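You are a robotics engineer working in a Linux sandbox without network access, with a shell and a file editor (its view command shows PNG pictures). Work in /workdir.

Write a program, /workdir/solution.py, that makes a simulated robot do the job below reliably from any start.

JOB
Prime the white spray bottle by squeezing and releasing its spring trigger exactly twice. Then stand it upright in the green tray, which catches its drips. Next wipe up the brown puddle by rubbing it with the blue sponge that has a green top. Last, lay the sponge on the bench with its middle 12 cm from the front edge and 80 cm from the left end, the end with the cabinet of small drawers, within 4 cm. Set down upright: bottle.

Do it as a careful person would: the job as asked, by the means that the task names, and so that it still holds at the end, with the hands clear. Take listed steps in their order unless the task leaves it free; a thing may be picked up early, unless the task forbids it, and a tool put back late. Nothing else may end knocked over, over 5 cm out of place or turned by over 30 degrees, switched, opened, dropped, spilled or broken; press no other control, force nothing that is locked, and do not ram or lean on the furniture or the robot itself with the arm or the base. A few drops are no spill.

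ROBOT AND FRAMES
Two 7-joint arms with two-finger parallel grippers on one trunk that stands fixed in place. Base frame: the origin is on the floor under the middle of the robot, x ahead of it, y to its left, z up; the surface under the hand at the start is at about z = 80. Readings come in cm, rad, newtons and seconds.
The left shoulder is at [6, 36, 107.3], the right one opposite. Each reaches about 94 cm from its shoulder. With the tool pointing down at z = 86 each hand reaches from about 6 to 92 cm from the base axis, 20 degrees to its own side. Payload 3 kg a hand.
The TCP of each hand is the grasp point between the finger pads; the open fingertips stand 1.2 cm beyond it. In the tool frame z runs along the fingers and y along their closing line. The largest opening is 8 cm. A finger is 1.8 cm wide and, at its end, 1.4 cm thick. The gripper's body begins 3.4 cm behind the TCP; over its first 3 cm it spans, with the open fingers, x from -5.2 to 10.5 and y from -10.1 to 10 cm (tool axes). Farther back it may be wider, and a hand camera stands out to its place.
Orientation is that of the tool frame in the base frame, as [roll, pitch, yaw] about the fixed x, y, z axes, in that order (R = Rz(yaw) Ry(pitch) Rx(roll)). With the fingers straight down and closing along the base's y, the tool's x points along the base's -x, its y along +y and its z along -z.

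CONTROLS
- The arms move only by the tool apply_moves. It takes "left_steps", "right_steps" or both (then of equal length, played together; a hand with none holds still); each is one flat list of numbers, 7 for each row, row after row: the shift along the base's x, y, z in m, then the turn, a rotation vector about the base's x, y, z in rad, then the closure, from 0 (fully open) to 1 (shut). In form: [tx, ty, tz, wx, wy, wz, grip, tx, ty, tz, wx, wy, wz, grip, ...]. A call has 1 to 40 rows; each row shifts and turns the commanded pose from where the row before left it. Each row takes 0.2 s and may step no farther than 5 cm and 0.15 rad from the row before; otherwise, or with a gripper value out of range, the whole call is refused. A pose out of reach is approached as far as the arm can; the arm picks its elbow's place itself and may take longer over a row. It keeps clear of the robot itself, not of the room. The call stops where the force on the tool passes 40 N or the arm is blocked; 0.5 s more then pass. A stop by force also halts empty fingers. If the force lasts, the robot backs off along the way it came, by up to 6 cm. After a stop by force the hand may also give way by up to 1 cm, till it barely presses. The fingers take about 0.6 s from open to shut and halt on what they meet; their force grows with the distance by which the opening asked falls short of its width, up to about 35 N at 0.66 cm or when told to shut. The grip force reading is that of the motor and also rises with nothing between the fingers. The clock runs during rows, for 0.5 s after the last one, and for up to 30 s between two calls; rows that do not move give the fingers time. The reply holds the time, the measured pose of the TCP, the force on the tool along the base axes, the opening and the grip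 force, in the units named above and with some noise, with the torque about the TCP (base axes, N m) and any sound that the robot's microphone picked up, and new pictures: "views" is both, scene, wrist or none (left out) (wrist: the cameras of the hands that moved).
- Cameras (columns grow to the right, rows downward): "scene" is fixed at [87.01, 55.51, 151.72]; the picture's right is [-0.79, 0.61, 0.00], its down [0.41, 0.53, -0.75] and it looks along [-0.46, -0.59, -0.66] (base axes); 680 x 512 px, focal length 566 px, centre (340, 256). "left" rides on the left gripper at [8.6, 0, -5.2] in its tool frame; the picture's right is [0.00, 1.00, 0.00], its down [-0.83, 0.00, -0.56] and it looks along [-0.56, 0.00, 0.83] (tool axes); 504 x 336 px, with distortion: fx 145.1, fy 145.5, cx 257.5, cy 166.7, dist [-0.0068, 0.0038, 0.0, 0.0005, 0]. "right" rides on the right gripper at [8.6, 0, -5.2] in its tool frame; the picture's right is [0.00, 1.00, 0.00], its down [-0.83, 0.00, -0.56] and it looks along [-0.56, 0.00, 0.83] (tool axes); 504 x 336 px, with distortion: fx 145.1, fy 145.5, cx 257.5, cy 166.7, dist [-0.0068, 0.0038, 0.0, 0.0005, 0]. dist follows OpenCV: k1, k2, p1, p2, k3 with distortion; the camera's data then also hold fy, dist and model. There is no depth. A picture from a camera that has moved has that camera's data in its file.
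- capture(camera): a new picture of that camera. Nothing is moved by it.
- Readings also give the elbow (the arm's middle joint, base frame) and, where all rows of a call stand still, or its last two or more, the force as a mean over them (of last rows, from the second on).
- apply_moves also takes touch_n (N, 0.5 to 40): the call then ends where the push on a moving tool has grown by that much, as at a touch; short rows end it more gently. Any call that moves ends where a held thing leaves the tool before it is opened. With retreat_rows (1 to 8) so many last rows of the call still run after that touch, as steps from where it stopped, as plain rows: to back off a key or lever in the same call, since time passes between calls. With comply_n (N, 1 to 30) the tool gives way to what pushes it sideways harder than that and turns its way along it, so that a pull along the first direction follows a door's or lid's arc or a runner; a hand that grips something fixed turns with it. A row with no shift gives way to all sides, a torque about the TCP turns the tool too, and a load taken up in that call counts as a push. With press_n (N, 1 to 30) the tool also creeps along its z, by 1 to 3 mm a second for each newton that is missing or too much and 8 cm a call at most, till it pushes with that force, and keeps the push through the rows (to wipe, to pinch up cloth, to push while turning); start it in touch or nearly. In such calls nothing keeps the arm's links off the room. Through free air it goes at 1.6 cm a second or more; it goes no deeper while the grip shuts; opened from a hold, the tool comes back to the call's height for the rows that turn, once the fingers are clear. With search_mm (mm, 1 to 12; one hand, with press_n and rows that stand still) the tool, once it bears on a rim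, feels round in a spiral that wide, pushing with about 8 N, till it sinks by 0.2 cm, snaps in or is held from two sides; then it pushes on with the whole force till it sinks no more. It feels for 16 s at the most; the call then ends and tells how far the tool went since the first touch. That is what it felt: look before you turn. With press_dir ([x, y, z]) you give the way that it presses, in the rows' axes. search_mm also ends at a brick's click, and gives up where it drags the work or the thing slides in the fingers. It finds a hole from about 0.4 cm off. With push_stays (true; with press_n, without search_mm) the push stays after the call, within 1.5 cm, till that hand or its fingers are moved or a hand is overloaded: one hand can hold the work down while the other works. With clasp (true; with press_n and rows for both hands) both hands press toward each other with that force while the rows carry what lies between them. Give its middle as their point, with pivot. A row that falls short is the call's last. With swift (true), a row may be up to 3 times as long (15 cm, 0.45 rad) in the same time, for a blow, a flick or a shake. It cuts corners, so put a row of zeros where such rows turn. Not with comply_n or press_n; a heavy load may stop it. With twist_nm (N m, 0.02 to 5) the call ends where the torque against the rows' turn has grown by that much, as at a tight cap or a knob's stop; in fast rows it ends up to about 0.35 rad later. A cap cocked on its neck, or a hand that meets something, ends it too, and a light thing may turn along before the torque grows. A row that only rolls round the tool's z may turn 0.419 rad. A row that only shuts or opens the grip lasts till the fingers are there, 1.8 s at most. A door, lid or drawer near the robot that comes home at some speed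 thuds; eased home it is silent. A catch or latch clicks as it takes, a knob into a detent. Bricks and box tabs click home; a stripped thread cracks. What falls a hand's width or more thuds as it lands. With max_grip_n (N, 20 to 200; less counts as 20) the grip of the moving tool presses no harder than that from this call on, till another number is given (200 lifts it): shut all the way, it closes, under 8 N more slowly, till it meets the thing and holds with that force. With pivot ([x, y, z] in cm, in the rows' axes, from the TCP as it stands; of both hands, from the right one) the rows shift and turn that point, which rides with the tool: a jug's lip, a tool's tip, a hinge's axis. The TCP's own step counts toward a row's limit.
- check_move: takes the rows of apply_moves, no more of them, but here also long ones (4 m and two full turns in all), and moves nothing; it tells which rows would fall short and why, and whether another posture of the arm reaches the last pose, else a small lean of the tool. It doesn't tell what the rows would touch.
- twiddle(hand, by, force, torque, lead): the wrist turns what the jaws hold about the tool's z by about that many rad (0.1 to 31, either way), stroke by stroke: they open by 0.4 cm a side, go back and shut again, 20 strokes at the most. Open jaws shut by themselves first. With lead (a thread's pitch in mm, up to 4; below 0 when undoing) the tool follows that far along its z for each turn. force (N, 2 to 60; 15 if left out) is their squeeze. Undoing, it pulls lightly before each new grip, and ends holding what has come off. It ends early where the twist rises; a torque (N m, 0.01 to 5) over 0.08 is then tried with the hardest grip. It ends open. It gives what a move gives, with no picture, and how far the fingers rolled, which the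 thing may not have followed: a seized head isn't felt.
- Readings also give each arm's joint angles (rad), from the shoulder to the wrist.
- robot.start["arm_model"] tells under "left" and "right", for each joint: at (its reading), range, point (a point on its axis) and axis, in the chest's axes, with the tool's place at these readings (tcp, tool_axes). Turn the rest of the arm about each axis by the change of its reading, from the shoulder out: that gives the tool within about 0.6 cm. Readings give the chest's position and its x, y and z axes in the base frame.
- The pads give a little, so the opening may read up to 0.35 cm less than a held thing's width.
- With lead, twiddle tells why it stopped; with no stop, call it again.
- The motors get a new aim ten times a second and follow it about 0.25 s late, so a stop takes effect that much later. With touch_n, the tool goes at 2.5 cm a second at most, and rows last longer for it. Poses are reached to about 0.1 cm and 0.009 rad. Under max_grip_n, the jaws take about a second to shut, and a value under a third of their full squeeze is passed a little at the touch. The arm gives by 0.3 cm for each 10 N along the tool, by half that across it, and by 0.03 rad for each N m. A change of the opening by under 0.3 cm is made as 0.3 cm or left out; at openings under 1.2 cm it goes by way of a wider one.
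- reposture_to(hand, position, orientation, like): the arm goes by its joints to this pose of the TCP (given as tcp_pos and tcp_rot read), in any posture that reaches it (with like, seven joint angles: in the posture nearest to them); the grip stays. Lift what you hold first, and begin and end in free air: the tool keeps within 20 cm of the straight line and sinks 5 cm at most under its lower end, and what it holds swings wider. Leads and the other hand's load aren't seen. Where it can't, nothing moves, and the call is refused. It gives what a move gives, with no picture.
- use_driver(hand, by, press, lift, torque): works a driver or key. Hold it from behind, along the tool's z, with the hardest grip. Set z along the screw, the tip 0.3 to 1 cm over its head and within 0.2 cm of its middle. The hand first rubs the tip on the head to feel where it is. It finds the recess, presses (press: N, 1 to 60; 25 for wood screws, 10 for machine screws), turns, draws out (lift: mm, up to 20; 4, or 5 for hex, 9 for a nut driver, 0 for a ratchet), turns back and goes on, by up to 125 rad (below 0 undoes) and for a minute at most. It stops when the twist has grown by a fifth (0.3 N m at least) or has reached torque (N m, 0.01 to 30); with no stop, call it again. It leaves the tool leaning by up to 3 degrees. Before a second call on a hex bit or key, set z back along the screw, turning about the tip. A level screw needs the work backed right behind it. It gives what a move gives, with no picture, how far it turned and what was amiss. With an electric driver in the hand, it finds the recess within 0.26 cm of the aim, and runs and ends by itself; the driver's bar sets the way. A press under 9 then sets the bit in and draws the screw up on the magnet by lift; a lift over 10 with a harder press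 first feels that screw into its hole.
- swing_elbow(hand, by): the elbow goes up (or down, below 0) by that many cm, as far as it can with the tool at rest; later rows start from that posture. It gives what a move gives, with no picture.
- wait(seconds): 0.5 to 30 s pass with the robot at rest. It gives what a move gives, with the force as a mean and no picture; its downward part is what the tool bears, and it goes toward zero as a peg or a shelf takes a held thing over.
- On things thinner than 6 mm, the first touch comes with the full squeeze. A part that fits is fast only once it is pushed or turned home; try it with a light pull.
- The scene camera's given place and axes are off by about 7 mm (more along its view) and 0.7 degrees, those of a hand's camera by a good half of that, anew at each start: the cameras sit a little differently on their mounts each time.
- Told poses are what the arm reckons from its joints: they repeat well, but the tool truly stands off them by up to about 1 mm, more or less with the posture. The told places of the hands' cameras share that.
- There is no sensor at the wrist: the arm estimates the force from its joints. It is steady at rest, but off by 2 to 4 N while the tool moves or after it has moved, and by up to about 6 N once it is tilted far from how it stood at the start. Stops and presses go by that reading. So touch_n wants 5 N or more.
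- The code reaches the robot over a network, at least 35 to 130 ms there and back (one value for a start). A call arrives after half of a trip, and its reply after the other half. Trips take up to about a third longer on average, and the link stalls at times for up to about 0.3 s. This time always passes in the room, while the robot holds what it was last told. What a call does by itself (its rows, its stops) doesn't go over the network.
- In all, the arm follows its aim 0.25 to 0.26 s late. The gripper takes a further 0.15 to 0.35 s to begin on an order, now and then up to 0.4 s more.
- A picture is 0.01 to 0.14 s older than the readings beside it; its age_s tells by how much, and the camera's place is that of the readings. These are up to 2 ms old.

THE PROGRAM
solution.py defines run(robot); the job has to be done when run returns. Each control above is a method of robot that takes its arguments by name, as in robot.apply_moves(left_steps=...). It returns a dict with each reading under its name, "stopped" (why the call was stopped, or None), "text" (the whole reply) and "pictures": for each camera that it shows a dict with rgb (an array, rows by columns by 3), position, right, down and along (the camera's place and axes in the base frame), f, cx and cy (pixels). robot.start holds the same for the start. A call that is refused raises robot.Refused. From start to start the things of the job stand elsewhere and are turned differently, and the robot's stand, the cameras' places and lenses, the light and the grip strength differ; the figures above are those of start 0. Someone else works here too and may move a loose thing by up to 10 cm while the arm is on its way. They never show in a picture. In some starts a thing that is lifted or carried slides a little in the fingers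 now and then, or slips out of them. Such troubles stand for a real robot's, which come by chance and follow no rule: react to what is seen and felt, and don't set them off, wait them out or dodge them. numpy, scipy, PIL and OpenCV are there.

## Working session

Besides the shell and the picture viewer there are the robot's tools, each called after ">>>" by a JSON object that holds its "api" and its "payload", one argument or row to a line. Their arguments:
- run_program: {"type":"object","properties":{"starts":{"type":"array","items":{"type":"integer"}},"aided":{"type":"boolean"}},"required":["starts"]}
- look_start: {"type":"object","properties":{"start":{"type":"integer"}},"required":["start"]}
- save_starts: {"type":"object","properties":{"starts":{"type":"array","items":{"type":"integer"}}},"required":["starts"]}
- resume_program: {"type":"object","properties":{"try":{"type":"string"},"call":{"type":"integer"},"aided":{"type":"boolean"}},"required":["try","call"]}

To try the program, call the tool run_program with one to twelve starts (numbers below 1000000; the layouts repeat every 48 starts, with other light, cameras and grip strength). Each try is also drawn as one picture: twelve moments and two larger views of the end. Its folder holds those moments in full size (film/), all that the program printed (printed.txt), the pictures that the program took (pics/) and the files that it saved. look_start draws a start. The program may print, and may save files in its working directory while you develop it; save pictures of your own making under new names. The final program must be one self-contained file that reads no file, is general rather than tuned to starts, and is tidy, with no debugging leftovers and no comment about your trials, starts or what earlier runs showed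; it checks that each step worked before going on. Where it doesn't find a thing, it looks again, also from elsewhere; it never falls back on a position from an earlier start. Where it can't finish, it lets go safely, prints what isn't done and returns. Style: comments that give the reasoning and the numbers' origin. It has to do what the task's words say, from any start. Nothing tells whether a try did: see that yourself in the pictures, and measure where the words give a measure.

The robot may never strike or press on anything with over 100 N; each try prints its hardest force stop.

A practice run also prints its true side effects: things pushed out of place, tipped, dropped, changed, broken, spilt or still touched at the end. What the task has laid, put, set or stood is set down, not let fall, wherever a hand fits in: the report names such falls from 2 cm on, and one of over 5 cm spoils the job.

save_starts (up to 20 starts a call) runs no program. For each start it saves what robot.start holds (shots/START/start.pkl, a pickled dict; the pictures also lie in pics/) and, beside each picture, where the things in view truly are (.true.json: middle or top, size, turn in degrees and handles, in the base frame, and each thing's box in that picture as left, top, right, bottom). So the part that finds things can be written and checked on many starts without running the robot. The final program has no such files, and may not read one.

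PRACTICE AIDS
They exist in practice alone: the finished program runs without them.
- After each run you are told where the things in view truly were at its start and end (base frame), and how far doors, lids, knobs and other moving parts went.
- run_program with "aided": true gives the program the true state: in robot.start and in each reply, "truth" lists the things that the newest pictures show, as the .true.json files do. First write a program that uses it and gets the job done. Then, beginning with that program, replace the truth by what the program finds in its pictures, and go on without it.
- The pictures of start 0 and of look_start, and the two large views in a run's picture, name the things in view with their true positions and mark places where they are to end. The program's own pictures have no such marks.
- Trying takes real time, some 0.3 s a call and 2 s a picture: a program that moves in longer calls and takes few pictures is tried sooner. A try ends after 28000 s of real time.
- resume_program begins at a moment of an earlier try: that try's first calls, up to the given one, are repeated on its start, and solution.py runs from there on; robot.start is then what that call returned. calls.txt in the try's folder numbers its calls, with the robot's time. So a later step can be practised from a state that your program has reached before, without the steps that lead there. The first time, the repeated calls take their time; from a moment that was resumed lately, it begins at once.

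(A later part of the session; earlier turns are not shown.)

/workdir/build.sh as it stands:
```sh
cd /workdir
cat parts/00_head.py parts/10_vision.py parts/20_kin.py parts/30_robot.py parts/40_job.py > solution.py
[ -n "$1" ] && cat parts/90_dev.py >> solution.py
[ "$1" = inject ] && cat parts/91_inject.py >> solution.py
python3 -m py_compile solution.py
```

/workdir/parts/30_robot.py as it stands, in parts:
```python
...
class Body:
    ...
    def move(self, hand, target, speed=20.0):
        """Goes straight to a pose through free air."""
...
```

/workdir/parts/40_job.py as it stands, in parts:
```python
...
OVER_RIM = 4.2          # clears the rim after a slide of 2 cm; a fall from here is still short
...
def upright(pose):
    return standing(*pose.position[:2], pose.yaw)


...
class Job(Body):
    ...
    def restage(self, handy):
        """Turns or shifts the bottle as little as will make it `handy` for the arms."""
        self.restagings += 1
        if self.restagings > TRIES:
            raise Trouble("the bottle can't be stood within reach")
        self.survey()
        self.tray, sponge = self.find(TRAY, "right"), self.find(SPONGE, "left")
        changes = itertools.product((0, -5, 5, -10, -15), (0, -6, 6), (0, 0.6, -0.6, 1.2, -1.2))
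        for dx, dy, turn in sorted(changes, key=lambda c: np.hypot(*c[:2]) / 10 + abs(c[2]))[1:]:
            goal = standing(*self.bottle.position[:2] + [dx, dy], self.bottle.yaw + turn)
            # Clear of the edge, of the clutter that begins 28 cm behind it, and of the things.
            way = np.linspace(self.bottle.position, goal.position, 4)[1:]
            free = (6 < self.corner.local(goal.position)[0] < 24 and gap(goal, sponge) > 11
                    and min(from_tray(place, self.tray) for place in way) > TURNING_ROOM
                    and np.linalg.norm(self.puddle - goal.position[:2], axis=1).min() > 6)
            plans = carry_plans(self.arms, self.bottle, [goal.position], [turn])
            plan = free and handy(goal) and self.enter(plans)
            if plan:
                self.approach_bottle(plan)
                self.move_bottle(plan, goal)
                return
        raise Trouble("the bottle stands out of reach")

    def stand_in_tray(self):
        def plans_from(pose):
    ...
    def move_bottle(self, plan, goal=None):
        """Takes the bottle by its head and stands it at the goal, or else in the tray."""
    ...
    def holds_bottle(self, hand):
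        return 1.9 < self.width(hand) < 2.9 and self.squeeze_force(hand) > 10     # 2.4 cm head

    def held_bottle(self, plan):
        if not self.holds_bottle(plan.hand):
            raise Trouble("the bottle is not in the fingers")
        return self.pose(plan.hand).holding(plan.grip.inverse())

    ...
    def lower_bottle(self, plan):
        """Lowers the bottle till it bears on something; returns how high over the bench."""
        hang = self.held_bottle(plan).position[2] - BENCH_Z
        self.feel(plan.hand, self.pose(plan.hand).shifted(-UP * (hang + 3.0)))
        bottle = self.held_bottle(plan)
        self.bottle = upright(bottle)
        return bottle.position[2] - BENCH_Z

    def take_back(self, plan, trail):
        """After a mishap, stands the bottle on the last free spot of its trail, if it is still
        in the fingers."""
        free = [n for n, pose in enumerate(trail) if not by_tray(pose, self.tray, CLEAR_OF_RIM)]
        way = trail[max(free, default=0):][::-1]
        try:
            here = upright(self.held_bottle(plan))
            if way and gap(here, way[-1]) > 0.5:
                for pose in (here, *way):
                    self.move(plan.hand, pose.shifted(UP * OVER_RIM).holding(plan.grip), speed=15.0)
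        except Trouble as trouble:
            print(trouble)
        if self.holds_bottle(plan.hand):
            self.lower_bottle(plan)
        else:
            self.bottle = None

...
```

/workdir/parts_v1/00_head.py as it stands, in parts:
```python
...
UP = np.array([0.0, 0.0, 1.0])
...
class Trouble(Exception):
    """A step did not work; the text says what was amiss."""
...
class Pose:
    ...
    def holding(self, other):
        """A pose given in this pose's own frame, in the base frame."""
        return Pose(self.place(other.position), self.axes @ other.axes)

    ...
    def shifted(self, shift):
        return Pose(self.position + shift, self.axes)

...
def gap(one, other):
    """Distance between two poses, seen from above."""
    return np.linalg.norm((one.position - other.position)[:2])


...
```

```bash
cd /workdir && cat parts/00_head.py parts/10_vision.py
```

```text
"""Prime the spray bottle, stand it in the tray, wipe up the puddle, put the sponge away.

Lengths are in cm and angles in rad, in the base frame unless a tool or a thing's own
frame is named. Things are found by fitting coloured outline models to pictures; the hand
cameras do the fine work, after their mounts have been measured on the finger pads.
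"""
import itertools
from dataclasses import dataclass

import cv2
import numpy as np
from scipy.ndimage import map_coordinates
from scipy.optimize import minimize
from scipy.spatial.transform import Rotation

HANDS = ("right", "left")
UP = np.array([0.0, 0.0, 1.0])
BENCH_Z = 80.0      # given height of the top; setting down and wiping go by touch
OPEN = 8.0          # widest opening of the jaws


class Trouble(Exception):
    """A step did not work; the text says what was amiss."""


# ---------------------------------------------------------------------------- geometry

def rotation(vector):
    return Rotation.from_rotvec(vector).as_matrix()


def turn_between(start, end):
    """Rotation vector, about the base axes, that takes one orientation to another."""
    return Rotation.from_matrix(end @ start.T).as_rotvec()


def heading(yaw):
    return np.array([np.cos(yaw), np.sin(yaw), 0.0])


def wrap(angle, period=2 * np.pi):
    return (angle + period / 2) % period - period / 2


def tool_frame(fingers, closing):
    """Orientation whose z runs along `fingers` and whose y runs along `closing`."""
    return np.column_stack([np.cross(closing, fingers), closing, fingers])


def hand_down(yaw, lean=0.0):
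    """Fingers down, the camera looking toward `yaw`; `lean` swings the fingers that way."""
    return tool_frame(heading(yaw) * np.sin(lean) - UP * np.cos(lean), heading(yaw + np.pi / 2))


@dataclass
class Pose:
    """Place and orientation of a tool or a thing."""
    position: np.ndarray
    axes: np.ndarray

    @property
    def yaw(self):
        return np.arctan2(self.axes[1, 0], self.axes[0, 0])

    def place(self, points):
        """Points given in this pose's own frame, in the base frame."""
        return np.asarray(points, float) @ self.axes.T + self.position

    def local(self, points):
        return (np.asarray(points, float) - self.position) @ self.axes

    def holding(self, other):
        """A pose given in this pose's own frame, in the base frame."""
        return Pose(self.place(other.position), self.axes @ other.axes)

    def inverse(self):
        return Pose(self.local(np.zeros(3)), self.axes.T)

    def shifted(self, shift):
        return Pose(self.position + shift, self.axes)

    def back(self, length):
        """A tool's pose drawn back along its fingers."""
        return self.shifted(-length * self.axes[:, 2])

    def toward(self, other, share):
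        return Pose(self.position + share * (other.position - self.position),
                    rotation(share * turn_between(self.axes, other.axes)) @ self.axes)


def standing(x, y, yaw):
    return Pose(np.array([x, y, BENCH_Z]), rotation(UP * yaw))


def gap(one, other):
    """Distance between two poses, seen from above."""
    return np.linalg.norm((one.position - other.position)[:2])


def steps_between(one, other, length, angle):
    """How many steps of at most that length and angle lead from one pose to the other."""
    return int(np.ceil(max(np.linalg.norm(other.position - one.position) / length,
                           np.linalg.norm(turn_between(one.axes, other.axes)) / angle, 1)))


def box(xs, ys, zs):
    return np.array(list(itertools.product(xs, ys, zs)), float)


def oval(half_x, half_y, z, squareness=2.0):
    """Points round a level superellipse; squareness 2 gives a plain ellipse."""
    angles = np.linspace(0, 2 * np.pi, 20, endpoint=False)
    x, y = (np.sign(v) * np.abs(v) ** (2 / squareness) for v in (np.cos(angles), np.sin(angles)))
    return np.column_stack([half_x * x, half_y * y, np.full(20, z)])


def rounded(half_x, half_y, radius, z):
    """Points round a level rectangle with rounded corners."""
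    ring = oval(radius, radius, z)
    return ring + np.sign(ring + 1e-9) * [half_x - radius, half_y - radius, 0]


def slab(profile, half_width):
    """A side profile, given as (x, z) corners, drawn out along y."""
    return np.array([[x, y, z] for x, z in profile for y in (-half_width, half_width)])


# ------------------------------------------------------------------------------ things

@dataclass
class Shape:
    """A thing as convex coloured parts, with the origin under its middle on the bench."""
    name: str
    parts: list          # (colour or None, corner points)
    marks: tuple         # the colours that tell it apart; the first is searched for
    anchors: list        # where the middle of a blob of that colour may lie on the thing
    period: float        # turn after which it looks the same
    least_match: float   # a true fit overlaps better than this, other things worse

    def solids(self, pose):
        return [pose.place(points) for _, points in self.parts]

    def marked(self):
        return np.vstack([points for colour, points in self.parts if colour in self.marks])


# Measured on pictures taken square from the side. The nozzle points along +x and the
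# origin lies under the neck.
BOTTLE = Shape("bottle", [
    (None, np.vstack([oval(4.1, 2.6, 0.0, 2.6), oval(4.1, 2.6, 8.0, 2.6)])),       # label
    ("white", np.vstack([oval(4.1, 2.6, 8.0, 2.6), oval(1.4, 1.4, 13.5)])),        # shoulder
    ("white", np.vstack([oval(1.35, 1.35, 13.5), oval(1.35, 1.35, 16.0)])),        # neck
    ("orange", np.vstack([oval(1.6, 1.6, 16.0), oval(1.6, 1.6, 18.0)])),           # collar
    ("orange", np.vstack([oval(1.05, 1.05, 18.0), oval(1.05, 1.05, 19.4)])),       # stem
    ("orange", slab([(3.95, 15.3), (4.45, 15.3), (4.7, 17.3), (4.1, 17.3)], 0.6)),  # trigger
    ("orange", slab([(4.1, 17.3), (4.7, 17.3), (4.1, 20.0), (3.3, 19.9)], 0.6)),
    ("orange", box((4.6, 5.8), (-0.75, 0.75), (20.5, 22.0))),                      # nozzle
    ("white", slab([(-1.6, 19.3), (0.8, 19.4), (4.5, 20.3), (4.5, 22.4), (-1.6, 22.4)], 1.2)),
    ("white", slab([(-1.6, 19.3), (-1.6, 22.4), (-2.6, 21.9), (-3.6, 18.5), (-3.3, 18.1)], 1.2)),
], ("orange",), [(0, 0, 17.0), (2.5, 0, 18.0), (5.0, 0, 20.5)], 2 * np.pi, 0.55)

TRAY = Shape("tray", [
    ("green", np.vstack([rounded(7.3, 4.8, 0.8, 0.0), rounded(7.5, 5.0, 0.8, 2.2)])),
], ("green",), [(0, 0, 1.0)], np.pi, 0.7)

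SPONGE = Shape("sponge", [
    ("blue", np.vstack([rounded(4.5, 3.0, 0.7, 0.0), rounded(4.5, 3.0, 0.7, 2.4)])),
    ("green", np.vstack([rounded(4.5, 3.0, 0.7, 2.4), rounded(4.4, 2.9, 0.7, 3.2)])),
], ("green", "blue"), [(0, 0, 3.0)], np.pi, 0.7)


# ---------------------------------------------------------------------------- pictures

def white_balance(rgb):
    """Colour of grey in a picture: walls, floor and robot are its least warm large share."""
    pixels = cv2.blur(rgb, (5, 5))[::4, ::4].reshape(-1, 3).astype(np.float32)
    pixels = pixels[(pixels.min(1) > 50) & (pixels.max(1) < 245)]
    warmth = (pixels[:, 0] - pixels[:, 2]) / (pixels[:, 0] + pixels[:, 2])
    low, high = np.percentile(warmth, [10, 35])
    grey = pixels[(warmth >= low) & (warmth <= high)]
    return np.median(grey / grey.mean(1, keepdims=True), axis=0)


class View:
    """A picture with its camera, and how strongly (-1 to 1) each pixel shows each colour."""

    def __init__(self, picture, grey, mount_error=np.zeros(4)):
        axes = np.array([picture["right"], picture["down"], picture["along"]], float)
        self.position = np.array(picture["position"], float) + mount_error[:3] @ axes
        self.axes = rotation(UP * mount_error[3]) @ axes
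        self.focal = np.array([picture["f"], picture.get("fy", picture["f"])])
        self.centre = np.array([picture["cx"], picture["cy"]])
        self.dist = np.array(picture.get("dist", np.zeros(5)), float)
        self.size = np.array(picture["rgb"].shape[1::-1])
        self.seen = np.ones(picture["rgb"].shape[:2], np.float32)
        red, green, blue = cv2.split(cv2.GaussianBlur(picture["rgb"] / grey, (0, 0), 0.6))
        self.bright = (red + green + blue) / 3
        # Typical warmth: sponge foam -0.4, greys 0, wood 0.13, orange and puddle over 0.5.
        # Typical greenness: red things under -0.2, tray and scourer 0.2, all else about 0.
        # Each threshold lies about halfway between a colour and its nearest neighbour.
        self.warmth = (red - blue) / (red + blue + 10)
        self.greenness = (2 * green - red - blue) / (2 * green + red + blue + 20)
        margins = {
            "orange": [(self.warmth - 0.36) / 0.12, (self.greenness + 0.12) / 0.04],
            "white": [(0.07 - np.abs(self.warmth)) / 0.04, (0.06 - self.greenness) / 0.03],
            "green": [(self.greenness - 0.09) / 0.05, (0.2 - self.warmth) / 0.05],
            "blue": [(-0.17 - self.warmth) / 0.08, (0.09 - self.greenness) / 0.05],
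        }
        self.colours = {name: np.clip(np.minimum(*pair), -1, 1).astype(np.float32)
                        for name, pair in margins.items()}

    def depth(self, points):
        return (points - self.position) @ self.axes[2]

    def project(self, points):
        local = (points - self.position) @ self.axes.T
        flat = np.clip(local[..., :2] / np.maximum(local[..., 2:], 0.5), -3, 3)
        x, y = flat[..., 0], flat[..., 1]
        r2 = x * x + y * y
        k1, k2, p1, p2, k3 = self.dist
        radial = 1 + r2 * (k1 + r2 * (k2 + r2 * k3))
        bent = np.stack([x * radial + 2 * p1 * x * y + p2 * (r2 + 2 * x * x),
                         y * radial + 2 * p2 * x * y + p1 * (r2 + 2 * y * y)], -1)
        return bent * self.focal + self.centre

    def at_height(self, pixel, z):
        """Where a pixel's ray meets a level plane (the slight distortion is left out)."""
        ray = np.r_[(pixel - self.centre) / self.focal, 1] @ self.axes
        length = (z - self.position[2]) / ray[2] if abs(ray[2]) > 0.05 else -1
        return self.position + length * ray if length > 0 else None

    def shows(self, points):
        """The share of these points that lies in the picture and is not hidden."""
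        seen = map_coordinates(self.seen, self.project(points).T[::-1], order=0)
        return np.mean(seen * (self.depth(points) > 1))

    def hide(self, solids):
        """Marks what lies behind these convex solids as not seen."""
        for points in solids:
            if self.depth(points).max() > 1:
                outline = cv2.convexHull(np.round(self.project(points)).astype(np.int32))
                cv2.fillConvexPoly(self.seen, outline, 0)

    def from_above(self, layer, xs, ys):
        """A layer resampled on a grid on the bench (rows along x); NaN where not seen."""
        points = np.stack(np.broadcast_arrays(xs[:, None], ys[None, :], BENCH_Z), -1)
        pixels = self.project(points).astype(np.float32)
        pixels[self.depth(points) < 1] = -10
        layer = np.where(self.seen > 0, layer, np.nan).astype(np.float32)
        return cv2.remap(layer, pixels, None, cv2.INTER_LINEAR, borderValue=np.nan)


class Patch:
    """The part of a view round a thing, enlarged so that outlines fit to under a pixel."""

    def __init__(self, view, shape, near, slack, pixels):
        self.view, self.shape = view, shape
        corners = np.vstack([points for colour, points in shape.parts if colour])
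        spread = box(*[(-slack, slack)] * 2, (0,))
        around = view.project((near.place(corners)[:, None] + spread).reshape(-1, 3))
        self.corner = np.clip(around.min(0) - 3, 0, view.size - 8)
        extent = np.clip(around.max(0) + 3, self.corner + 7, view.size - 1) - self.corner
        self.zoom = pixels / np.sqrt(extent.prod())
        self.size = tuple(int(n) for n in np.ceil(extent * self.zoom))
        self.seen = self.cut(view.seen)
        self.colours = {colour: self.cut(view.colours[colour]) * self.seen
                        for colour in view.colours if any(colour == c for c, _ in shape.parts)}
        self.bounds = np.array([[p.min(0), p.max(0)] for _, p in shape.parts])
        self.points = np.vstack([p for _, p in shape.parts])
        self.splits = np.cumsum([len(p) for _, p in shape.parts])[:-1]
        self.codes = {colour: n + 2 for n, colour in enumerate(self.colours)} | {None: 1}

    def cut(self, layer):
        warp = np.column_stack([np.eye(2), -self.corner]) * self.zoom
        return cv2.warpAffine(layer.astype(np.float32), warp, self.size)

    def draw(self, pose):
        """Colour codes of the thing in this pose, its parts painted from far to near."""
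        eye = (self.view.position - pose.position) @ pose.axes
        distances = np.linalg.norm(np.clip(eye, self.bounds[:, 0], self.bounds[:, 1]) - eye, axis=1)
        pixels = (self.view.project(pose.place(self.points)) - self.corner) * self.zoom
        outlines = np.split(np.round(pixels * 8).astype(np.int32), self.splits)
        drawing = np.zeros(self.seen.shape, np.uint8)
        for n in np.argsort(-distances):
            code = self.codes[self.shape.parts[n][0]]
            cv2.fillConvexPoly(drawing, cv2.convexHull(outlines[n]), code, shift=3)
        return drawing

    def score(self, pose):
        """Pixels that agree with the pose less those that don't. White counts little, since
        walls and floor are as colourless as the bottle."""
        drawing = self.draw(pose)
        return sum((1 if colour in self.shape.marks else 0.15)
                   * layer[drawing == self.codes[colour]].sum()
                   for colour, layer in self.colours.items()) / self.zoom ** 2

    def match(self, pose):
        """Overlap over union of the drawn and the seen marks; 0 if too little of them shows."""
        drawing = self.draw(pose)
        cm = self.zoom * self.view.focal[0] / max(self.view.depth(pose.place(self.points)).mean(), 1)
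        near = cv2.distanceTransform((drawing == 0).astype(np.uint8), cv2.DIST_L2, 3) < cm
        both = either = 0
        for colour in self.shape.marks:
            drawn = (drawing == self.codes[colour]) & (self.seen > 0.5)
            shown = (self.colours[colour] > 0) & near & (drawing != self.codes[None])
            both += (drawn & shown).sum()
            either += (drawn | shown).sum()
        if "white" in self.colours and self.colours["white"][drawing == self.codes["white"]].sum() < 0:
            return 0.0
        enough = max(1.5 * cm ** 2, 25 * self.zoom ** 2)
        return both / either if both > enough else 0.0


def best_of(cost, start, steps):
    simplex = np.vstack([np.zeros(len(steps)), np.diag(steps)]) + start
    options = {"initial_simplex": simplex, "xatol": 0.01, "fatol": np.inf, "maxfev": 250}
    return minimize(cost, start, method="Nelder-Mead", options=options).x


def on_bench(values):
    """How a standing thing can differ from a guess: two shifts and a turn."""
    return Pose(np.array([values[0], values[1], 0.0]), rotation(UP * values[2]))


@dataclass
class Fit(Pose):
    """A pose found in a picture. The match decides whether it is believed, and among
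    believable ones the score, which also counts how much of the picture they explain."""
    match: float
    score: float


def refine(view, shape, pose):
    """The pose close to the given one that agrees best with the view."""
    for slack, pixels, steps in ((3.0, 150, (1.0, 1.0, 0.3)), (1.5, 260, (0.3, 0.3, 0.08))):
        patch = Patch(view, shape, pose, slack, pixels)
        change = best_of(lambda v: -patch.score(pose.holding(on_bench(v))), np.zeros(3), steps)
        pose = pose.holding(on_bench(change))
    return Fit(pose.position, pose.axes, patch.match(pose), patch.score(pose))


def slopes(layer):
    """A layer's gradient for each pixel, as complex numbers."""
    return (cv2.Sobel(layer, cv2.CV_32F, 1, 0) + 1j * cv2.Sobel(layer, cv2.CV_32F, 0, 1)) / 8


def slide(view, pose):
    """The shift, in its own frame, by which the held bottle has slid from this pose, or None.

    Between the flat jaws it can go down, ahead or back; after 3 cm it would be out. This
    goes by edges rather than colours, since from behind the head hides all the orange.
    """
    patch = Patch(view, BOTTLE, pose, 2.5, 200)
    seen = cv2.erode(patch.seen, np.ones((5, 5))) > 0.5
    edges = np.array([slopes(cv2.GaussianBlur(patch.cut(layer), (0, 0), 1.5)) * patch.zoom
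                      for layer in (np.log(view.bright + 20), 2 * view.warmth)])
    edges /= np.linalg.norm(edges, axis=0) + 0.04     # all edges over the grain count alike

    def agreement(shift):
        drawing = patch.draw(pose.holding(Pose(shift, np.eye(3))))
        outline = slopes((drawing > 0).astype(np.float32) + (drawing == patch.codes["orange"]))
        on = (outline != 0) & seen
        across = (edges[:, on] * outline[on].conj()).real
        return np.linalg.norm(across, axis=0).sum() / (np.abs(outline[on]).sum() + 20)

    shifts = box(np.arange(-2.5, 2.6, 0.25), (0,), np.arange(0.25, -3, -0.25))
    values = np.array([agreement(shift) for shift in shifts])
    in_place = np.abs(shifts / [0.6, 1, 0.3]).max(1) < 1      # the play of an ordinary grip
    # A slide of 1 cm gains about 0.1; blur and background account for under 0.04.
    return shifts[values.argmax()] if values.max() > values[in_place].max() + 0.06 else None


def search(view, shape):
    """A standing thing, if it is well in view anywhere in the arms' reach, else None."""
    mask = (view.colours[shape.marks[0]] * view.seen > 0).astype(np.uint8)
    _, _, stats, middles = cv2.connectedComponentsWithStats(mask)
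    guesses = []
    for area, middle in zip(stats[1:, cv2.CC_STAT_AREA], middles[1:]):
        spots = [view.at_height(middle, BENCH_Z + z) for _, _, z in shape.anchors]
        spot = spots[0]
        if any(s is None for s in spots) or not (35 < spot[0] < 100 and abs(spot[1]) < 85):
            continue
        if area < 12 or area * (view.depth(spot) / view.focal[0]) ** 2 < 1.5:     # under 1.5 cm2
            continue
        patch = Patch(view, shape, standing(*spot[:2], 0.0), 9.0, 150)
        poses = [standing(*(seen - anchor[0] * heading(yaw))[:2], yaw)
                 for seen, anchor in zip(spots, shape.anchors)
                 for yaw in np.arange(0, shape.period, np.pi / 8)]
        poses.sort(key=patch.score, reverse=True)
        other_way = [p for p in poses if abs(wrap(p.yaw - poses[0].yaw, shape.period)) > 1]
        guesses += [(patch.match(pose), pose) for pose in (poses[0], other_way[0])]
    guesses.sort(key=lambda guess: -guess[0])
    fits = [refine(view, shape, pose) for _, pose in guesses[:5]]
    fits = [fit for fit in fits
            if fit.match > shape.least_match and view.shows(fit.place(shape.marked())) > 0.6]
    return max(fits, key=lambda fit: fit.score, default=None)


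def track(view, shape, pose):
    """A thing's present pose in a view: where it was expected or elsewhere, else None."""
    fit = refine(view, shape, pose)
    fits = [fit] if fit.match > shape.least_match else []
    if fit.match < shape.least_match + 0.1 or gap(fit, pose) > 1.5:
        fits.append(search(view, shape))
    return max(filter(None, fits), key=lambda f: f.score, default=None)


def brown_patches(view, xs, ys):
    """Brown wet patches within a grid on the bench, each as the points that it covers."""
    brown = (view.from_above(view.warmth, xs, ys) > 0.28) & (view.from_above(view.greenness, xs, ys) > -0.12)
    count, labels = cv2.connectedComponents(brown.astype(np.uint8))
    cells = (np.nonzero(labels == n) for n in range(1, count))
    return [np.column_stack([xs[rows], ys[columns]]) for rows, columns in cells]


def wood_edge(warmth, across, along):
    """The straight line at which grey turns to wood as `across` grows, as (place at along = 0,
    slope), or None. `warmth` has a row for each value of `across`."""
    rise = np.zeros_like(warmth)
    tame = warmth.clip(-0.02, 0.16)     # so that no coloured thing outweighs the wood
    rise[2:-2] = np.nan_to_num(tame[4:] + tame[3:-1] - tame[1:-3] - tame[:-4]) / 2
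    best = (0.03, None)     # wood is about 0.1 warmer than floor and wall; part may be hidden
    rows = np.arange(len(across))[:, None]
    for slope in np.linspace(-0.15, 0.15, 61):
        lines = rows + slope * (along - along.mean()) / (across[1] - across[0])
        columns = np.broadcast_to(np.arange(len(along)), lines.shape)
        strength = map_coordinates(rise, [lines, columns], order=1).mean(1)
        if strength.max() > best[0]:
            best = (strength.max(), (across[strength.argmax()] - slope * along.mean(), slope))
    return best[1]


def bench_corner(view):
    """The bench's front left corner, with x pointing to its back and y to its left, or None."""
    xs, ys = np.arange(35, 80, 0.4), np.arange(view.position[1], view.position[1] + 35, 0.5)
    front = wood_edge(view.from_above(view.warmth, xs, ys), xs, ys)
    if front is None:
        return None
    # The end is sought along the first 20 cm behind the front edge, which are bare.
    xs = front[0] + front[1] * ys[-1] + np.arange(2, 20, 0.5)
    ys = np.arange(ys[0] + 80, ys[0], -0.4)
    end = wood_edge(view.from_above(view.warmth, xs, ys).T, ys, xs)
    if end is None:
        return None
    y = end[0] + end[1] * xs.mean()
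    return standing(front[0] + front[1] * y, y, -np.arctan(front[1]))


def hand_solids(width):
    """Fingers and palm in the tool frame, a little over size, as the hand's camera sees them."""
    half = width / 2
    finger = np.vstack([box((-1.0, 1.0), (half - 0.1, half + 1.6), (1.3,)),
                        box((-1.2, 1.2), (half - 0.1, half + 2.9), (-3.6,))])
    return [finger, finger * [1, -1, 1], box((-2.0, 2.0), (-10, 10), (-6.0, -3.3))]


def mount_error(pictures, tool):
    """How a hand's camera is shifted (along its own axes) and rolled from its told place.

    The open pads are dark boxes at known places in the tool frame, so their outlines give
    the answer. `tool` is the hand's pose at the last picture. Only the pads are
    dark in all the pictures, which sets them off from dark things behind them.
    """
    view = View(pictures[-1], np.ones(3))
    told_position, told_axes = view.position, view.axes
    lightest = np.log(np.max([p["rgb"].mean(2) for p in pictures], axis=0) + 20)
    pads = [tool.place(box((-0.92, 0.78), (side * 4.03, side * 4.96), (-0.42, 1.12)))
            for side in (-1, 1)]      # as fitted to many pictures of the open hand

    def contrast(error, image):
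        view.position = told_position + error[:3] @ told_axes
        view.axes = rotation(UP * error[3] / 10) @ told_axes
        total = 0.0
        for pad in pads:
            corners = cv2.convexHull(view.project(pad).astype(np.float32))[:, 0]
            edges = np.roll(corners, -1, 0) - corners
            lengths = np.linalg.norm(edges, axis=1)
            outward = (edges[:, ::-1] * [1.5, -1.5] / lengths[:, None])[:, None]
            spots = corners[:, None] + edges[:, None] * np.linspace(0.1, 0.9, 6)[:, None]
            outside, inside = (map_coordinates(image, (spots + s * outward).T[::-1], order=1)
                               for s in (1, -1))
            total += np.tanh((outside - inside) / 0.8).mean(0) @ lengths / lengths.sum()
        return total / 2

    # The grid spans about four times the stated error of the mount.
    soft, sharp = (cv2.GaussianBlur(lightest, (0, 0), sigma) for sigma in (2, 1))
    across = np.arange(-0.8, 0.9, 0.2)
    grid = itertools.product(across, across, np.arange(-1.8, 1.9, 0.3), [0])
    error = max(map(np.array, grid), key=lambda e: contrast(e, soft))
    error = best_of(lambda e: -contrast(e, sharp), error, [0.1] * 4)
    return error / [1, 1, 1, 10] if contrast(error, sharp) > 0.35 else None
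```

```bash
cd /workdir && cat parts/20_kin.py parts/30_robot.py parts/90_dev.py parts/91_inject.py; cat lg.sh sm.sh
```

```text
# ---------------------------------------------------------------------------- planning

class Kinematics:
    """One arm's joint chain, to choose a posture in which a whole path is within reach."""

    def __init__(self, model, chest):
        self.rest = np.array(model["at"])
        self.low, self.high = np.array(model["range"]).T
        self.low[3] = 0.45      # the elbow is straight here; beyond, it would bend backward
        self.points = chest.place(model["point"])
        self.joint_axes = np.array(model["axis"]) @ chest.axes.T
        self.joint_axes /= np.linalg.norm(self.joint_axes, axis=1, keepdims=True)
        tool_axes = Rotation.from_matrix(np.array(model["tool_axes"]).T).as_matrix()
        self.tool = chest.holding(Pose(np.array(model["tcp"]), tool_axes))
        self.shoulder = self.points[0]

    def forward(self, angles):
        """The tool's pose, and a point on each joint's axis with that axis."""
        link, points, axes = Pose(np.zeros(3), np.eye(3)), [], []
        turns = rotation(self.joint_axes * (angles - self.rest)[:, None])
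        for point, axis, turn in zip(self.points, self.joint_axes, turns):
            points.append(link.place(point))
            axes.append(link.axes @ axis)
            link = link.holding(Pose(point - turn @ point, turn))
        return link.holding(self.tool), np.array(points), np.array(axes)

    def solve(self, pose, angles, settle=0):
        """Joint angles for a pose by damped least squares, or None. During the first
        `settle` steps the spare freedom is used to ease the joints away from their limits."""
        for n in range(settle + 25):
            tool, points, axes = self.forward(angles)
            # Lengths count in units of 30 cm, about a link, to weigh like angles.
            error = np.r_[(pose.position - tool.position) / 30, turn_between(tool.axes, pose.axes)]
            if n >= settle and np.abs(error).max() < 0.003:
                return angles
            jacobian = np.vstack([np.cross(axes, tool.position - points).T / 30, axes.T])
            step = jacobian.T @ np.linalg.solve(jacobian @ jacobian.T + 0.003 * np.eye(6), error)
            if n < settle:
                spare = np.linalg.svd(jacobian)[2][-1]
                ease = np.exp(2 * (self.low - angles)) - np.exp(2 * (angles - self.high))
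                ease[2] -= 0.15 * angles[2]     # an untwisted upper arm keeps the elbow up
                step += spare * (spare @ ease)
            angles = np.clip(angles + step / max(1, 2 * np.abs(step).max()), self.low, self.high)
        return None

    def room(self, angles, bottle):
        """Angle left to the nearest joint limit; -1 if the links come near bench or bottle."""
        tool, points, _ = self.forward(angles)
        elbow, wrist, flange = points[3], points[4], points[6]
        links = np.vstack([np.linspace(elbow, wrist, 6), flange])
        # Links are up to 8 cm in radius. Things on the bench's front half are under 5 cm high.
        if elbow[2] < BENCH_Z + 28 or links[:, 2].min() < BENCH_Z + 14:
            return -1.0
        # The other arm's column stands where this one's would in a mirror.
        if np.linalg.norm((links - self.shoulder * [1, -1, 1])[:, :2], axis=1).min() < 27:
            return -1.0
        if bottle is not None:
            top = bottle.position + UP * 20
            offsets = links[:-1] - top
            offsets[:, 2] = np.maximum(offsets[:, 2], 0)
            if np.linalg.norm(offsets, axis=1).min() < 14:
                return -1.0
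        return min((angles - self.low).min(), (self.high - angles).min())

    def follow(self, path, angles, bottle=None):
        """Least room along straight lines through the poses, and the angles at their end."""
        least = self.room(angles, bottle)
        for one, other in itertools.pairwise(path):
            count = steps_between(one, other, 7, 0.4)
            for n in range(1, count + 1):
                angles = self.solve(one.toward(other, n / count), angles) if least > 0 else None
                if angles is None:
                    return -1.0, None
                least = min(least, self.room(angles, bottle))
        return least, angles

    def postures(self, pose):
        """Distinct easy postures for a pose: wrist straight or bent aside, hand either way."""
        found = []
        for forearm, roll in itertools.product((0.0, 1.4, -1.4), (-2.2, 0.6)):
            angles = self.solve(pose, np.array([0, 0.3, 0, 1.8, forearm, 1.2, roll]), settle=20)
            if angles is not None and all(np.abs(angles - old).max() > 0.5 for old in found):
                found.append(angles)
        return found

    def entry(self, pose):
        """A pose high over the given one, where the arm can change posture: the tool may sink
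        5 cm and the hand is 10 cm wide, which still clears the bottle's 22.5 cm. It is drawn in
        so that the wrist (21 cm behind the TCP) stays well within reach at that height."""
        high = pose.shifted(UP * (BENCH_Z + 40 - pose.position[2]))
        outward = (high.back(21).position - self.shoulder) * [1, 1, 0]
        return high.shifted(-outward * max(0.0, 1 - 62 / np.linalg.norm(outward)))


@dataclass
class Plan:
    """A way to work on the bottle: which hand, its pose in the bottle's frame, the poses that
    it has to pass from its entry on, its posture there, and how easy it all is."""
    hand: str
    grip: Pose
    path: list
    angles: np.ndarray
    merit: float
    turn: float = 0.0       # of the bottle, while it is carried


# Points all over the hand's given outline, and its open fingertips.
HAND_HULL = np.vstack([box((-5.2, 0, 5, 10.5), (-10, -5, 0, 5, 10), (-3.4, -9.0)),
                       box((0,), (-5, 5), (1.2,))])


def hand_passes(one, other, bottle):
    """Whether the hand keeps 3 cm off the bottle on a straight move between two poses."""
    points = bottle.local([one.toward(other, n / 8).place(HAND_HULL) for n in range(9)])
    return not ((np.linalg.norm(points[..., :2], axis=-1) < 8) & (points[..., 2] < 25.5)).any()


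def plan_path(arm, hand, grip, way_in, onward, bottle):
    """The plan in the posture that leaves the joints most room (its merit), or None."""
    entry = arm.entry(way_in[0])
    if not hand_passes(entry, way_in[0], bottle):
        return None
    plans = []
    for angles in arm.postures(way_in[-1]):
        room, first = arm.follow([*way_in[::-1], entry], angles, bottle)
        if room > 0.15:
            room = min(room, arm.follow([way_in[-1], *onward], angles)[0])
            plans.append(Plan(hand, grip, [entry, *way_in, *onward], first, room))
    return max((plan for plan in plans if plan.merit > 0.15), key=lambda p: p.merit, default=None)


# The trigger's front lies 4.7 cm ahead of the neck's axis and the collar's back 1.6 cm behind
# it; the jaws come in midway. At a height of 15.9 cm the 1.8 cm wide fingers bear on both and
# pass 1.3 cm under the head's tail. A slight downward slope lifts the wrist off the bench.
SQUEEZE_POINT = np.array([1.5, 0.0, 15.9])
SQUEEZE_SLOPE = np.radians(8)
STAND_OFF = 16.0        # out of the bottle's way even if it is moved by 10 cm


def squeeze_plans(arms, bottle, least_merit):
    """Ways to take trigger and collar between the jaws from one side, the easiest first."""
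    plans = []
    for hand, side, roll in itertools.product(HANDS, (1, -1), (1, -1)):
        fingers = np.array([0, side * np.cos(SQUEEZE_SLOPE), -np.sin(SQUEEZE_SLOPE)])
        grip = Pose(SQUEEZE_POINT, tool_frame(fingers, np.array([roll, 0.0, 0.0])))
        grip = grip.back(0.3)       # the pads' middle lies that far beyond the TCP
        pose = bottle.holding(grip)
        plan = plan_path(arms[hand], hand, grip, [pose.back(STAND_OFF), pose], [], bottle)
        if plan:
            # The back of the bench has tall things and a shelf, so the wrist had better stay
            # in front. A camera on top of the hand sees the bottle's lit side.
            depth = max(0.0, pose.back(STAND_OFF + 21).position[0] - 80)
            plan.merit = min(plan.merit, 0.7) - 0.02 * depth + 0.1 * (grip.axes[2, 0] > 0)
            plans.append(plan)
    return sorted((plan for plan in plans if plan.merit > least_merit), key=lambda p: -p.merit)


def head_grip(facing, lean):
    """The jaws across the head's flat sides, over the neck so that the bottle hangs plumb.

    With facing = pi the camera is on the nozzle's side and sees the orange parts. A leaning
    hand is drawn back until the head stays 3 cm short of the palm (which begins at 3.4 cm).
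    """
    grip = Pose(np.array([0.0, 0.0, 20.2]), hand_down(facing, lean))
    head = np.vstack([points for _, points in BOTTLE.parts[-3:]])
    return grip.back(max(0.0, -grip.local(head)[:, 2].min() - 3.0))


def way_to_head(arm, grasp):
    """Two poses aside of the head, from which collar and trigger show under it; then one
    with the fingertips 2 cm over the head; then the grasp."""
    inward = np.sign(grasp.local(arm.shoulder)[1]) * grasp.axes[:, 1]
    return [grasp.shifted(UP * up + inward * aside) for up, aside in ((10, 11), (5.5, 8), (5.5, 0), (0, 0))]


def turns_onto(start, end):
    """Turns that line a thing's long side up with that of the goal, the smallest first."""
    least = wrap(end.yaw - start.yaw, np.pi)
    return [least, least - np.copysign(np.pi, least)]


def carry_plans(arms, bottle, stops, turns):
    """Ways to take the bottle by its head, turn it on the way to the first stop and stand it
    at the last, the easiest first. The hand leans only where it could not reach otherwise."""
    for leans in ([0.0], [0.35, -0.35], [0.7, -0.7]):
        plans = []
        for hand, facing, lean, turn in itertools.product(HANDS, (np.pi, 0.0), leans, turns):
            grip = head_grip(facing, lean)
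            poses = [bottle, standing(*(bottle.position + stops[0])[:2] / 2, bottle.yaw + turn / 2),
                     *(standing(x, y, bottle.yaw + turn) for x, y, _ in stops)]
            onward = [pose.holding(grip).shifted(UP * 5) for pose in poses]
            onward.append(poses[-1].holding(grip))
            way_in = way_to_head(arms[hand], bottle.holding(grip))
            plan = plan_path(arms[hand], hand, grip, way_in, onward, bottle)
            if plan:
                plan.merit = min(plan.merit, 0.4) + 0.1 * facing - 0.03 * abs(turn)
                plan.turn = turn
                plans.append(plan)
        yield from sorted(plans, key=lambda plan: -plan.merit)


# ------------------------------------------------------------------------------- robot

def posed(x, y, z, yaw, lean=0.0):
    return Pose(np.array([x, y, z], float), hand_down(yaw, lean))


def row_between(one, other):
    return np.r_[other.position - one.position, turn_between(one.axes, other.axes)]


HIGH = BENCH_Z + 40
PARKED = {"right": posed(42, -58, HIGH, 0), "left": posed(42, 58, HIGH, 0)}
# From each of these a hand's camera takes in some 60 by 140 cm of the bench.
VANTAGES = {
    "right": [posed(65, -22, HIGH, 0), posed(56, -42, HIGH, 0.7), posed(56, 0, HIGH, -0.6)],
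    "left": [posed(60, 20, HIGH, 0), posed(56, 0, HIGH, 0.6), posed(56, 42, HIGH, -0.7)],
}
CORNER_VANTAGES = [posed(60, 72, HIGH, np.pi / 2, 0.25), posed(54, 80, HIGH, 1.3, 0.35)]


class Body:
    """The robot's controls in terms of poses, with a check on each move."""

    def __init__(self, robot):
        self.robot = robot
        self.state = robot.start
        chest = Pose(np.array(self.state["chest position"]), np.array(self.state["chest axes"]).T)
        self.arms = {hand: Kinematics(self.state["arm_model"][hand], chest) for hand in HANDS}
        self.grey = {name: white_balance(p["rgb"]) for name, p in self.state["pictures"].items()}
        self.mounts = {}
        self.closure = dict.fromkeys(HANDS, 0.0)
        self.clicks = 0

    def pose(self, hand):
        return Pose(np.array(self.state[hand + "_tcp_pos"]),
                    Rotation.from_euler("xyz", self.state[hand + "_tcp_rot"]).as_matrix())

    def angles(self, hand):
        return np.array(self.state[hand + "_joint angles"])

    def width(self, hand):
        return self.state[hand + "_gripper_width"]

    def squeeze_force(self, hand):
        return self.state[hand + "_grip_force"]

    def upward_force(self, hand):
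        return self.state[hand + "_force"][2]

    def call(self, control, **arguments):
        """Runs a control and returns why it stopped, or None."""
        try:
            self.state = getattr(self.robot, control)(**arguments)
        except self.robot.Refused as refusal:
            raise Trouble(f"{control} was refused: {refusal}") from refusal
        self.clicks += "click" in str(self.state.get("heard", ""))
        return self.state["stopped"]

    def steps(self, hand, rows):
        """Rows of (shift in cm, turn) as the robot takes them, with the grip as it is."""
        return {hand + "_steps": [float(value) for row in rows
                                  for value in (*row[:3] / 100, *row[3:], self.closure[hand])]}

    def play(self, hand, rows, **options):
        for first in range(0, len(rows), 40):
            stopped = self.call("apply_moves", **self.steps(hand, rows[first:first + 40]), **options)
            if stopped:
                return stopped
        return None

    def rows_to(self, hand, target, speed):
        """A straight move that starts and ends softly; its peak speed is `speed` cm/s."""
        now = self.pose(hand)
        count = steps_between(now, target, speed * 0.2 * 2 / np.pi, 0.09)
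        shares = np.diff(1 - np.cos(np.linspace(0, np.pi, count + 1))) / 2
        return np.outer(shares, row_between(now, target))

    def in_reach(self, hand, path):
        """The robot's own check of a path, which also knows of the other arm."""
        rows = [row_between(*pair) for pair in itertools.pairwise([self.pose(hand), *path])]
        return "fall short" not in self.robot.check_move(**self.steps(hand, rows))["text"]

    def at(self, hand, target, slack=0.4):
        return steps_between(self.pose(hand), target, slack, slack / 10) == 1

    def move(self, hand, target, speed=20.0):
        """Goes straight to a pose through free air."""
        for _ in range(2):
            stopped = self.play(hand, np.vstack([self.rows_to(hand, target, speed), np.zeros(6)]))
            if stopped:
                raise Trouble(f"the {hand} hand was {stopped}")
            if self.at(hand, target):
                return
        if not self.at(hand, target, 1.0):
            raise Trouble(f"the {hand} hand can't reach its place")

    def feel(self, hand, target, force=6.0):
        """Creeps toward a pose; True if it met something. The force reading is off by up to
        4 N in motion, so a touch counts only if a second try gets no farther."""
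        for attempt in range(4):
            before = self.pose(hand).position
            if not self.play(hand, self.rows_to(hand, target, 4.0), touch_n=force):
                return False
            if attempt and np.linalg.norm(self.pose(hand).position - before) < 0.25:
                break
        return True

    def grip(self, hand, width):
        """Sets the opening. A yielding thing can end the call early, so a wait follows."""
        self.closure[hand] = 1 - width / OPEN
        self.play(hand, np.zeros((3, 6)))
        self.call("wait", seconds=0.5)

    def rise(self, hand):
        """Up to the height at which nothing on the bench is in the way: first straight up, as
        far as the arm goes, until the lowest part of the hand is over the bottle's top."""
        now = self.pose(hand)
        if now.position[2] < HIGH - 3:
            missing = BENCH_Z + 25 - now.place(HAND_HULL)[:, 2].min()
            if missing > 1:
                self.play(hand, self.rows_to(hand, now.shifted(UP * missing), 20.0))
            self.move(hand, self.arms[hand].entry(now))

    def travel(self, hand, target, angles=None):
        """Takes the empty hand to a high pose, in the given or else the plainest posture."""
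        if angles is None:
            seed = np.array([0, 0, 0, 2.0, 0, 1.1, 0])
            angles = self.arms[hand].solve(target, seed, settle=10)
            angles = seed if angles is None else angles
        if self.at(hand, target, 1.0) and np.abs(self.angles(hand) - angles).max() < 0.5:
            return
        self.rise(hand)
        stopped = self.call("reposture_to", hand=hand, position=target.position.tolist(),
                            orientation=Rotation.from_matrix(target.axes).as_euler("xyz").tolist(),
                            like=angles.tolist())
        if stopped or not self.at(hand, target, 2.0):
            raise Trouble(f"the {hand} arm did not get into its posture")

    def take_turn(self, hand):
        """Parks the other arm, so that this one has the bench to itself."""
        other = HANDS[1 - HANDS.index(hand)]
        self.travel(other, PARKED[other])

    def enter(self, plans):
        """Goes to the entry of the first plan that proves to be in reach; None if none does."""
        for plan in itertools.islice(plans, 4):
            self.take_turn(plan.hand)
            try:
                self.travel(plan.hand, plan.path[0], plan.angles)
            except Trouble as trouble:
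                print(trouble)
                continue
            if self.in_reach(plan.hand, plan.path[1:]):
                return plan
        return None

    def picture(self, camera):
        return self.robot.capture(camera=camera)["pictures"][camera]

    def look(self, camera):
        """A new view; in a hand's view the hand itself counts as not seen."""
        view = View(self.picture(camera), self.grey[camera], self.mounts.get(camera, np.zeros(4)))
        if camera in HANDS:
            view.hide(self.pose(camera).place(solid) for solid in hand_solids(self.width(camera)))
        return view

    def calibrate(self, hand):
        """Measures the camera's mount, from pictures with different things behind the pads."""
        pictures = [self.robot.start["pictures"][hand]]
        for place in (PARKED[hand], *VANTAGES[hand]):
            if len(pictures) > 1:
                self.take_turn(hand)
            self.travel(hand, place)
            pictures.append(self.picture(hand))
            error = mount_error(pictures, self.pose(hand))
            if error is not None:
                self.mounts[hand] = error
                return
        print(f"The {hand} camera's mount could not be measured; its told place is used.")




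# ---- development wrapper
import pickle as _pk, traceback as _tb, sys as _sys, time as _time
_log=open('log.txt','w')
_print=print
def L(*a): _log.write(' '.join(str(x) for x in a)+'\n');_log.flush()
def print(*a): _print(*a);L('PRINT',*a)
np.set_printoptions(precision=2,suppress=True,linewidth=200)
_T={}
def _true(name):
    T=_T.get('t')
    if not T: return None
    if isinstance(T,dict):T=T.get('things',T)
    key={'bottle':'bench cleaner bottle','tray':'passed parts tray','sponge':'sponge'}[name]
    for t in T:
        if t['name']==key and ('centre' in t or 'top' in t):
            c=np.array(t.get('centre') or t['top'],float)
            if name=='bottle':
                a=np.radians(t['yaw']+180);c=c-.85*heading(a);c[2]-=11.25;return c,a,t['tilt']
            c[2]=80
            return c,(np.radians(t['yaw']) if 'yaw' in t else None),t.get('top_z')
class _R:
    def __init__(s,r): s.r=r;s.start=r.start;s.Refused=r.Refused;s.n=0
    def __getattr__(s,k):
        def f(**a):
            s.n+=1
            r=getattr(s.r,k)(**a)
            if r.get('truth'):_T['t']=r['truth']
            st=[x.name for x in _tb.extract_stack()[:-1] if x.name not in('call','play','attempt','run','_run','<module>','picture')][-3:]
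            if k=='capture':
                _T['pic']=s.n
                _pk.dump(dict(pic=r['pictures'][a['camera']],cam=a['camera'],truth=r.get('truth'),state={q:v for q,v in _T['job'].state.items() if q not in('pictures','truth')},mount=_T['job'].mounts.get(a['camera']),grey=_T['job'].grey[a['camera']],st=st),open(f'p{s.n:03d}.pkl','wb'))
            elif k=='check_move': L(s.n,'check',r['text'][:140])
            else:
                h=a.get('hand') or ('left' if 'left_steps' in a else 'right' if 'right_steps' in a else _T.get('h','right'));_T['h']=h
                L(s.n,r['t'],'/'.join(st),k[:5],h[0],r[h+'_tcp_pos'],'F',r[h+'_force'],'w',r[h+'_gripper_width'],'g',r[h+'_grip_force'],r.get('heard') or '',(r['stopped'] or '')[:90])
            return r
        return f
def _wrap(fn,label):
    def g(view,shape,*a,**k):
        _T['d']=_T.get('d',0)+1
        try: f=fn(view,shape,*a,**k)
        finally: _T['d']-=1
        if _T['d']==0:
            t=_true(shape.name.split()[-1])
            L('   ',label,_T.get('pic'),shape.name,f and (f'{f.position} yaw {np.degrees(f.yaw):.0f} tilt {np.degrees(np.arccos(min(1,f.axes[2,2]))):.0f} m {f.match:.2f}'),
              '' if not t else f'TRUE {t[0]} {t[2]}'+(f' ERR {f.position-t[0]} '+(f'{np.degrees(wrap(f.yaw-t[1],shape.period)):.0f}' if t[1] is not None else '') if f else ''))
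        return f
    return g
search=_wrap(search,'search');track=_wrap(track,'track');refine=_wrap(refine,'refine')
_sl=slide
def slide(view,pose):
    r=_sl(view,pose);t=_true('bottle');L('    slide',_T.get('pic'),r,'' if not t else f'true off {t[0]-pose.position} tilt {t[2]} yaw {np.degrees(wrap(t[1]-pose.yaw)):.0f}');return r
_init=Job.__init__
def _i(s,r): _init(s,r);_T['job']=s
Job.__init__=_i
_ws=Job.wet_spots
def _w(s,*a,**k):
    r=_ws(s,*a,**k);L('    wet',_T.get('pic'),None if r is None else (len(r),r.mean(0) if len(r) else ''));return r
Job.wet_spots=_w
_run=run
def run(robot):
    t=_time.process_time()
    try: _run(_R(robot))
    finally:
        j=_T['job'];L('mounts {} corner',j.corner and (j.corner.position,j.corner.yaw),'clicks',j.clicks,'strokes',j.strokes,'puddle',None if j.puddle is None else (j.puddle.min(0),j.puddle.max(0)),'cpu',_time.process_time()-t)


# ---- fault injection (tests of the recovery paths only)
_I={'rim':0,'done':set()}
def _once(k):
    if k in _I['done']: return False
    _I['done'].add(k);return True
_i1=Job.__init__
def _i2(s,r):
    _i1(s,r)
    g=np.random.default_rng(int(abs(r.start['left_tcp_pos'][0]*1000+r.start['right_tcp_pos'][1]*77))+SALT)
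    _I.update(g=g,stage=int(g.integers(0,2)),fake=str(g.choice(['bottle1','bottle2','tray','sponge'])),sp=str(g.choice(['carry','rub','carry2'])))
    L('INJECT plan',_I['stage'],_I['fake'],_I['sp'])
Job.__init__=_i2
def _off(p):
    a=_I['g'].uniform(0,6.28);q=standing(*(p.position+9*heading(a))[:2],p.yaw+_I['g'].uniform(-.3,.3));L('INJECT stale',p.position,q.position);return q
_ns=Job.notice_slide
_lk=Job.look
def _look(s,cam):
    if any(x.name=='carry_bottle' for x in _tb.extract_stack()) and s.pose(cam).position[2]>103.4:
        if _I['rim']==_I['stage'] and _once('slide'):
            L('INJECT loosen')
            s.closure[cam]=1-2.9/OPEN;s.play(cam,np.zeros((2,6)));s.closure[cam]=1;s.play(cam,np.zeros((3,6)));s.call('wait',seconds=.5)
        _I['rim']+=1
    return _lk(s,cam)
Job.look=_look
_fb=Job.find_bottle
def _fb2(s):
    _fb(s)
    if _I['fake']==('bottle2' if s.strokes else 'bottle1') and _once('fake'): s.bottle=_off(s.bottle)
Job.find_bottle=_fb2
_f=Job.find
def _f2(s,shape,hand):
    r=_f(s,shape,hand)
    return _off(r) if shape.name==_I['fake'] and s.strokes and _once('fake') else r
Job.find=_f2
_ch=Job.check_sponge_held
def _ch2(s):
    st=[x.name for x in _tb.extract_stack()]
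    kind='carry' if 'carry_sponge' in st and 'rub' in st else 'rub' if 'rub' in st else 'carry2'
    _I[kind]=_I.get(kind,0)+1
    if kind==_I['sp'] and _I[kind]==(1 if kind=='rub' else 3) and _once('sp'):
        L('INJECT drop sponge');s.grip('left',7.5);s.move('left',s.pose('left').shifted(UP*3.5));s.grip('left',SPONGE_SQUEEZED)
    _ch(s)
Job.check_sponge_held=_ch2
SALT=0
# compact log view
sed -E 's/ F \[[^]]*, ([^],]*)\]/ Fz \1/; s/ TRUE \[[^]]*\]//; s/ +/ /g' "$1"/log.txt | grep -v ' wait ' | cut -c1-${2:-170}
# short summary of runs: prints, stops, slides, misses, last line
for d in "$@"; do echo "== $d"; sh lg.sh $d 190 | grep -E 'INJECT|PRINT|thud|left the tool|passed its|fall short|(search|track) [0-9]+ [a-z]+ None|slide [0-9]+ [^N]| wet [0-9]|mounts' | grep -vE 'None ERR|PRINT Done' | sed -E 's/mounts \{.*\} corner/corner/; s/np.float64//g; s/array//g' | head -${N:-14}; done
```

```bash
cd /workdir && python3 - <<'EOF'
import re
p='parts/40_job.py'
s=open(p).read()
s=s.replace('''                self.move_bottle(plan, goal)
                return
        raise Trouble("the bottle stands out of reach")
''','''                self.move_bottle(plan, goal)
                return
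        self.bottle = None      # it may have been seen wrongly, or moved since
        raise Trouble("the bottle stands out of reach")
''')
old=s[s.index('        try:\n            here = upright(self.held_bottle(plan))'):s.index('        if self.holds_bottle(plan.hand):\n            self.lower_bottle(plan)')]
new='''        with contextlib.suppress(Trouble):      # if it is lost or the way blocked, stop there
            here = upright(self.held_bottle(plan))
            if way and gap(here, way[-1]) > 0.5:
                for pose in (here, *way):
                    self.move(plan.hand, pose.shifted(UP * OVER_RIM).holding(plan.grip), speed=15.0)
'''
s=s.replace(old,new)
open(p,'w').write(s)
p='parts/00_head.py'
s=open(p).read()
s=s.replace('import itertools\n','import contextlib\nimport itertools\n')
open(p,'w').write(s)
EOF
sh build.sh dev; awk 'length>100{print FILENAME":"FNR": "length}' parts/[0-4]*.py
```

```text
parts/10_vision.py:173: 101
parts/10_vision.py:181: 103
parts/10_vision.py:283: 109
parts/20_kin.py:173: 108
parts/30_robot.py:66: 101
parts/40_job.py:101: 101
parts/40_job.py:324: 109
parts/40_job.py:397: 102
parts/40_job.py:431: 104
```

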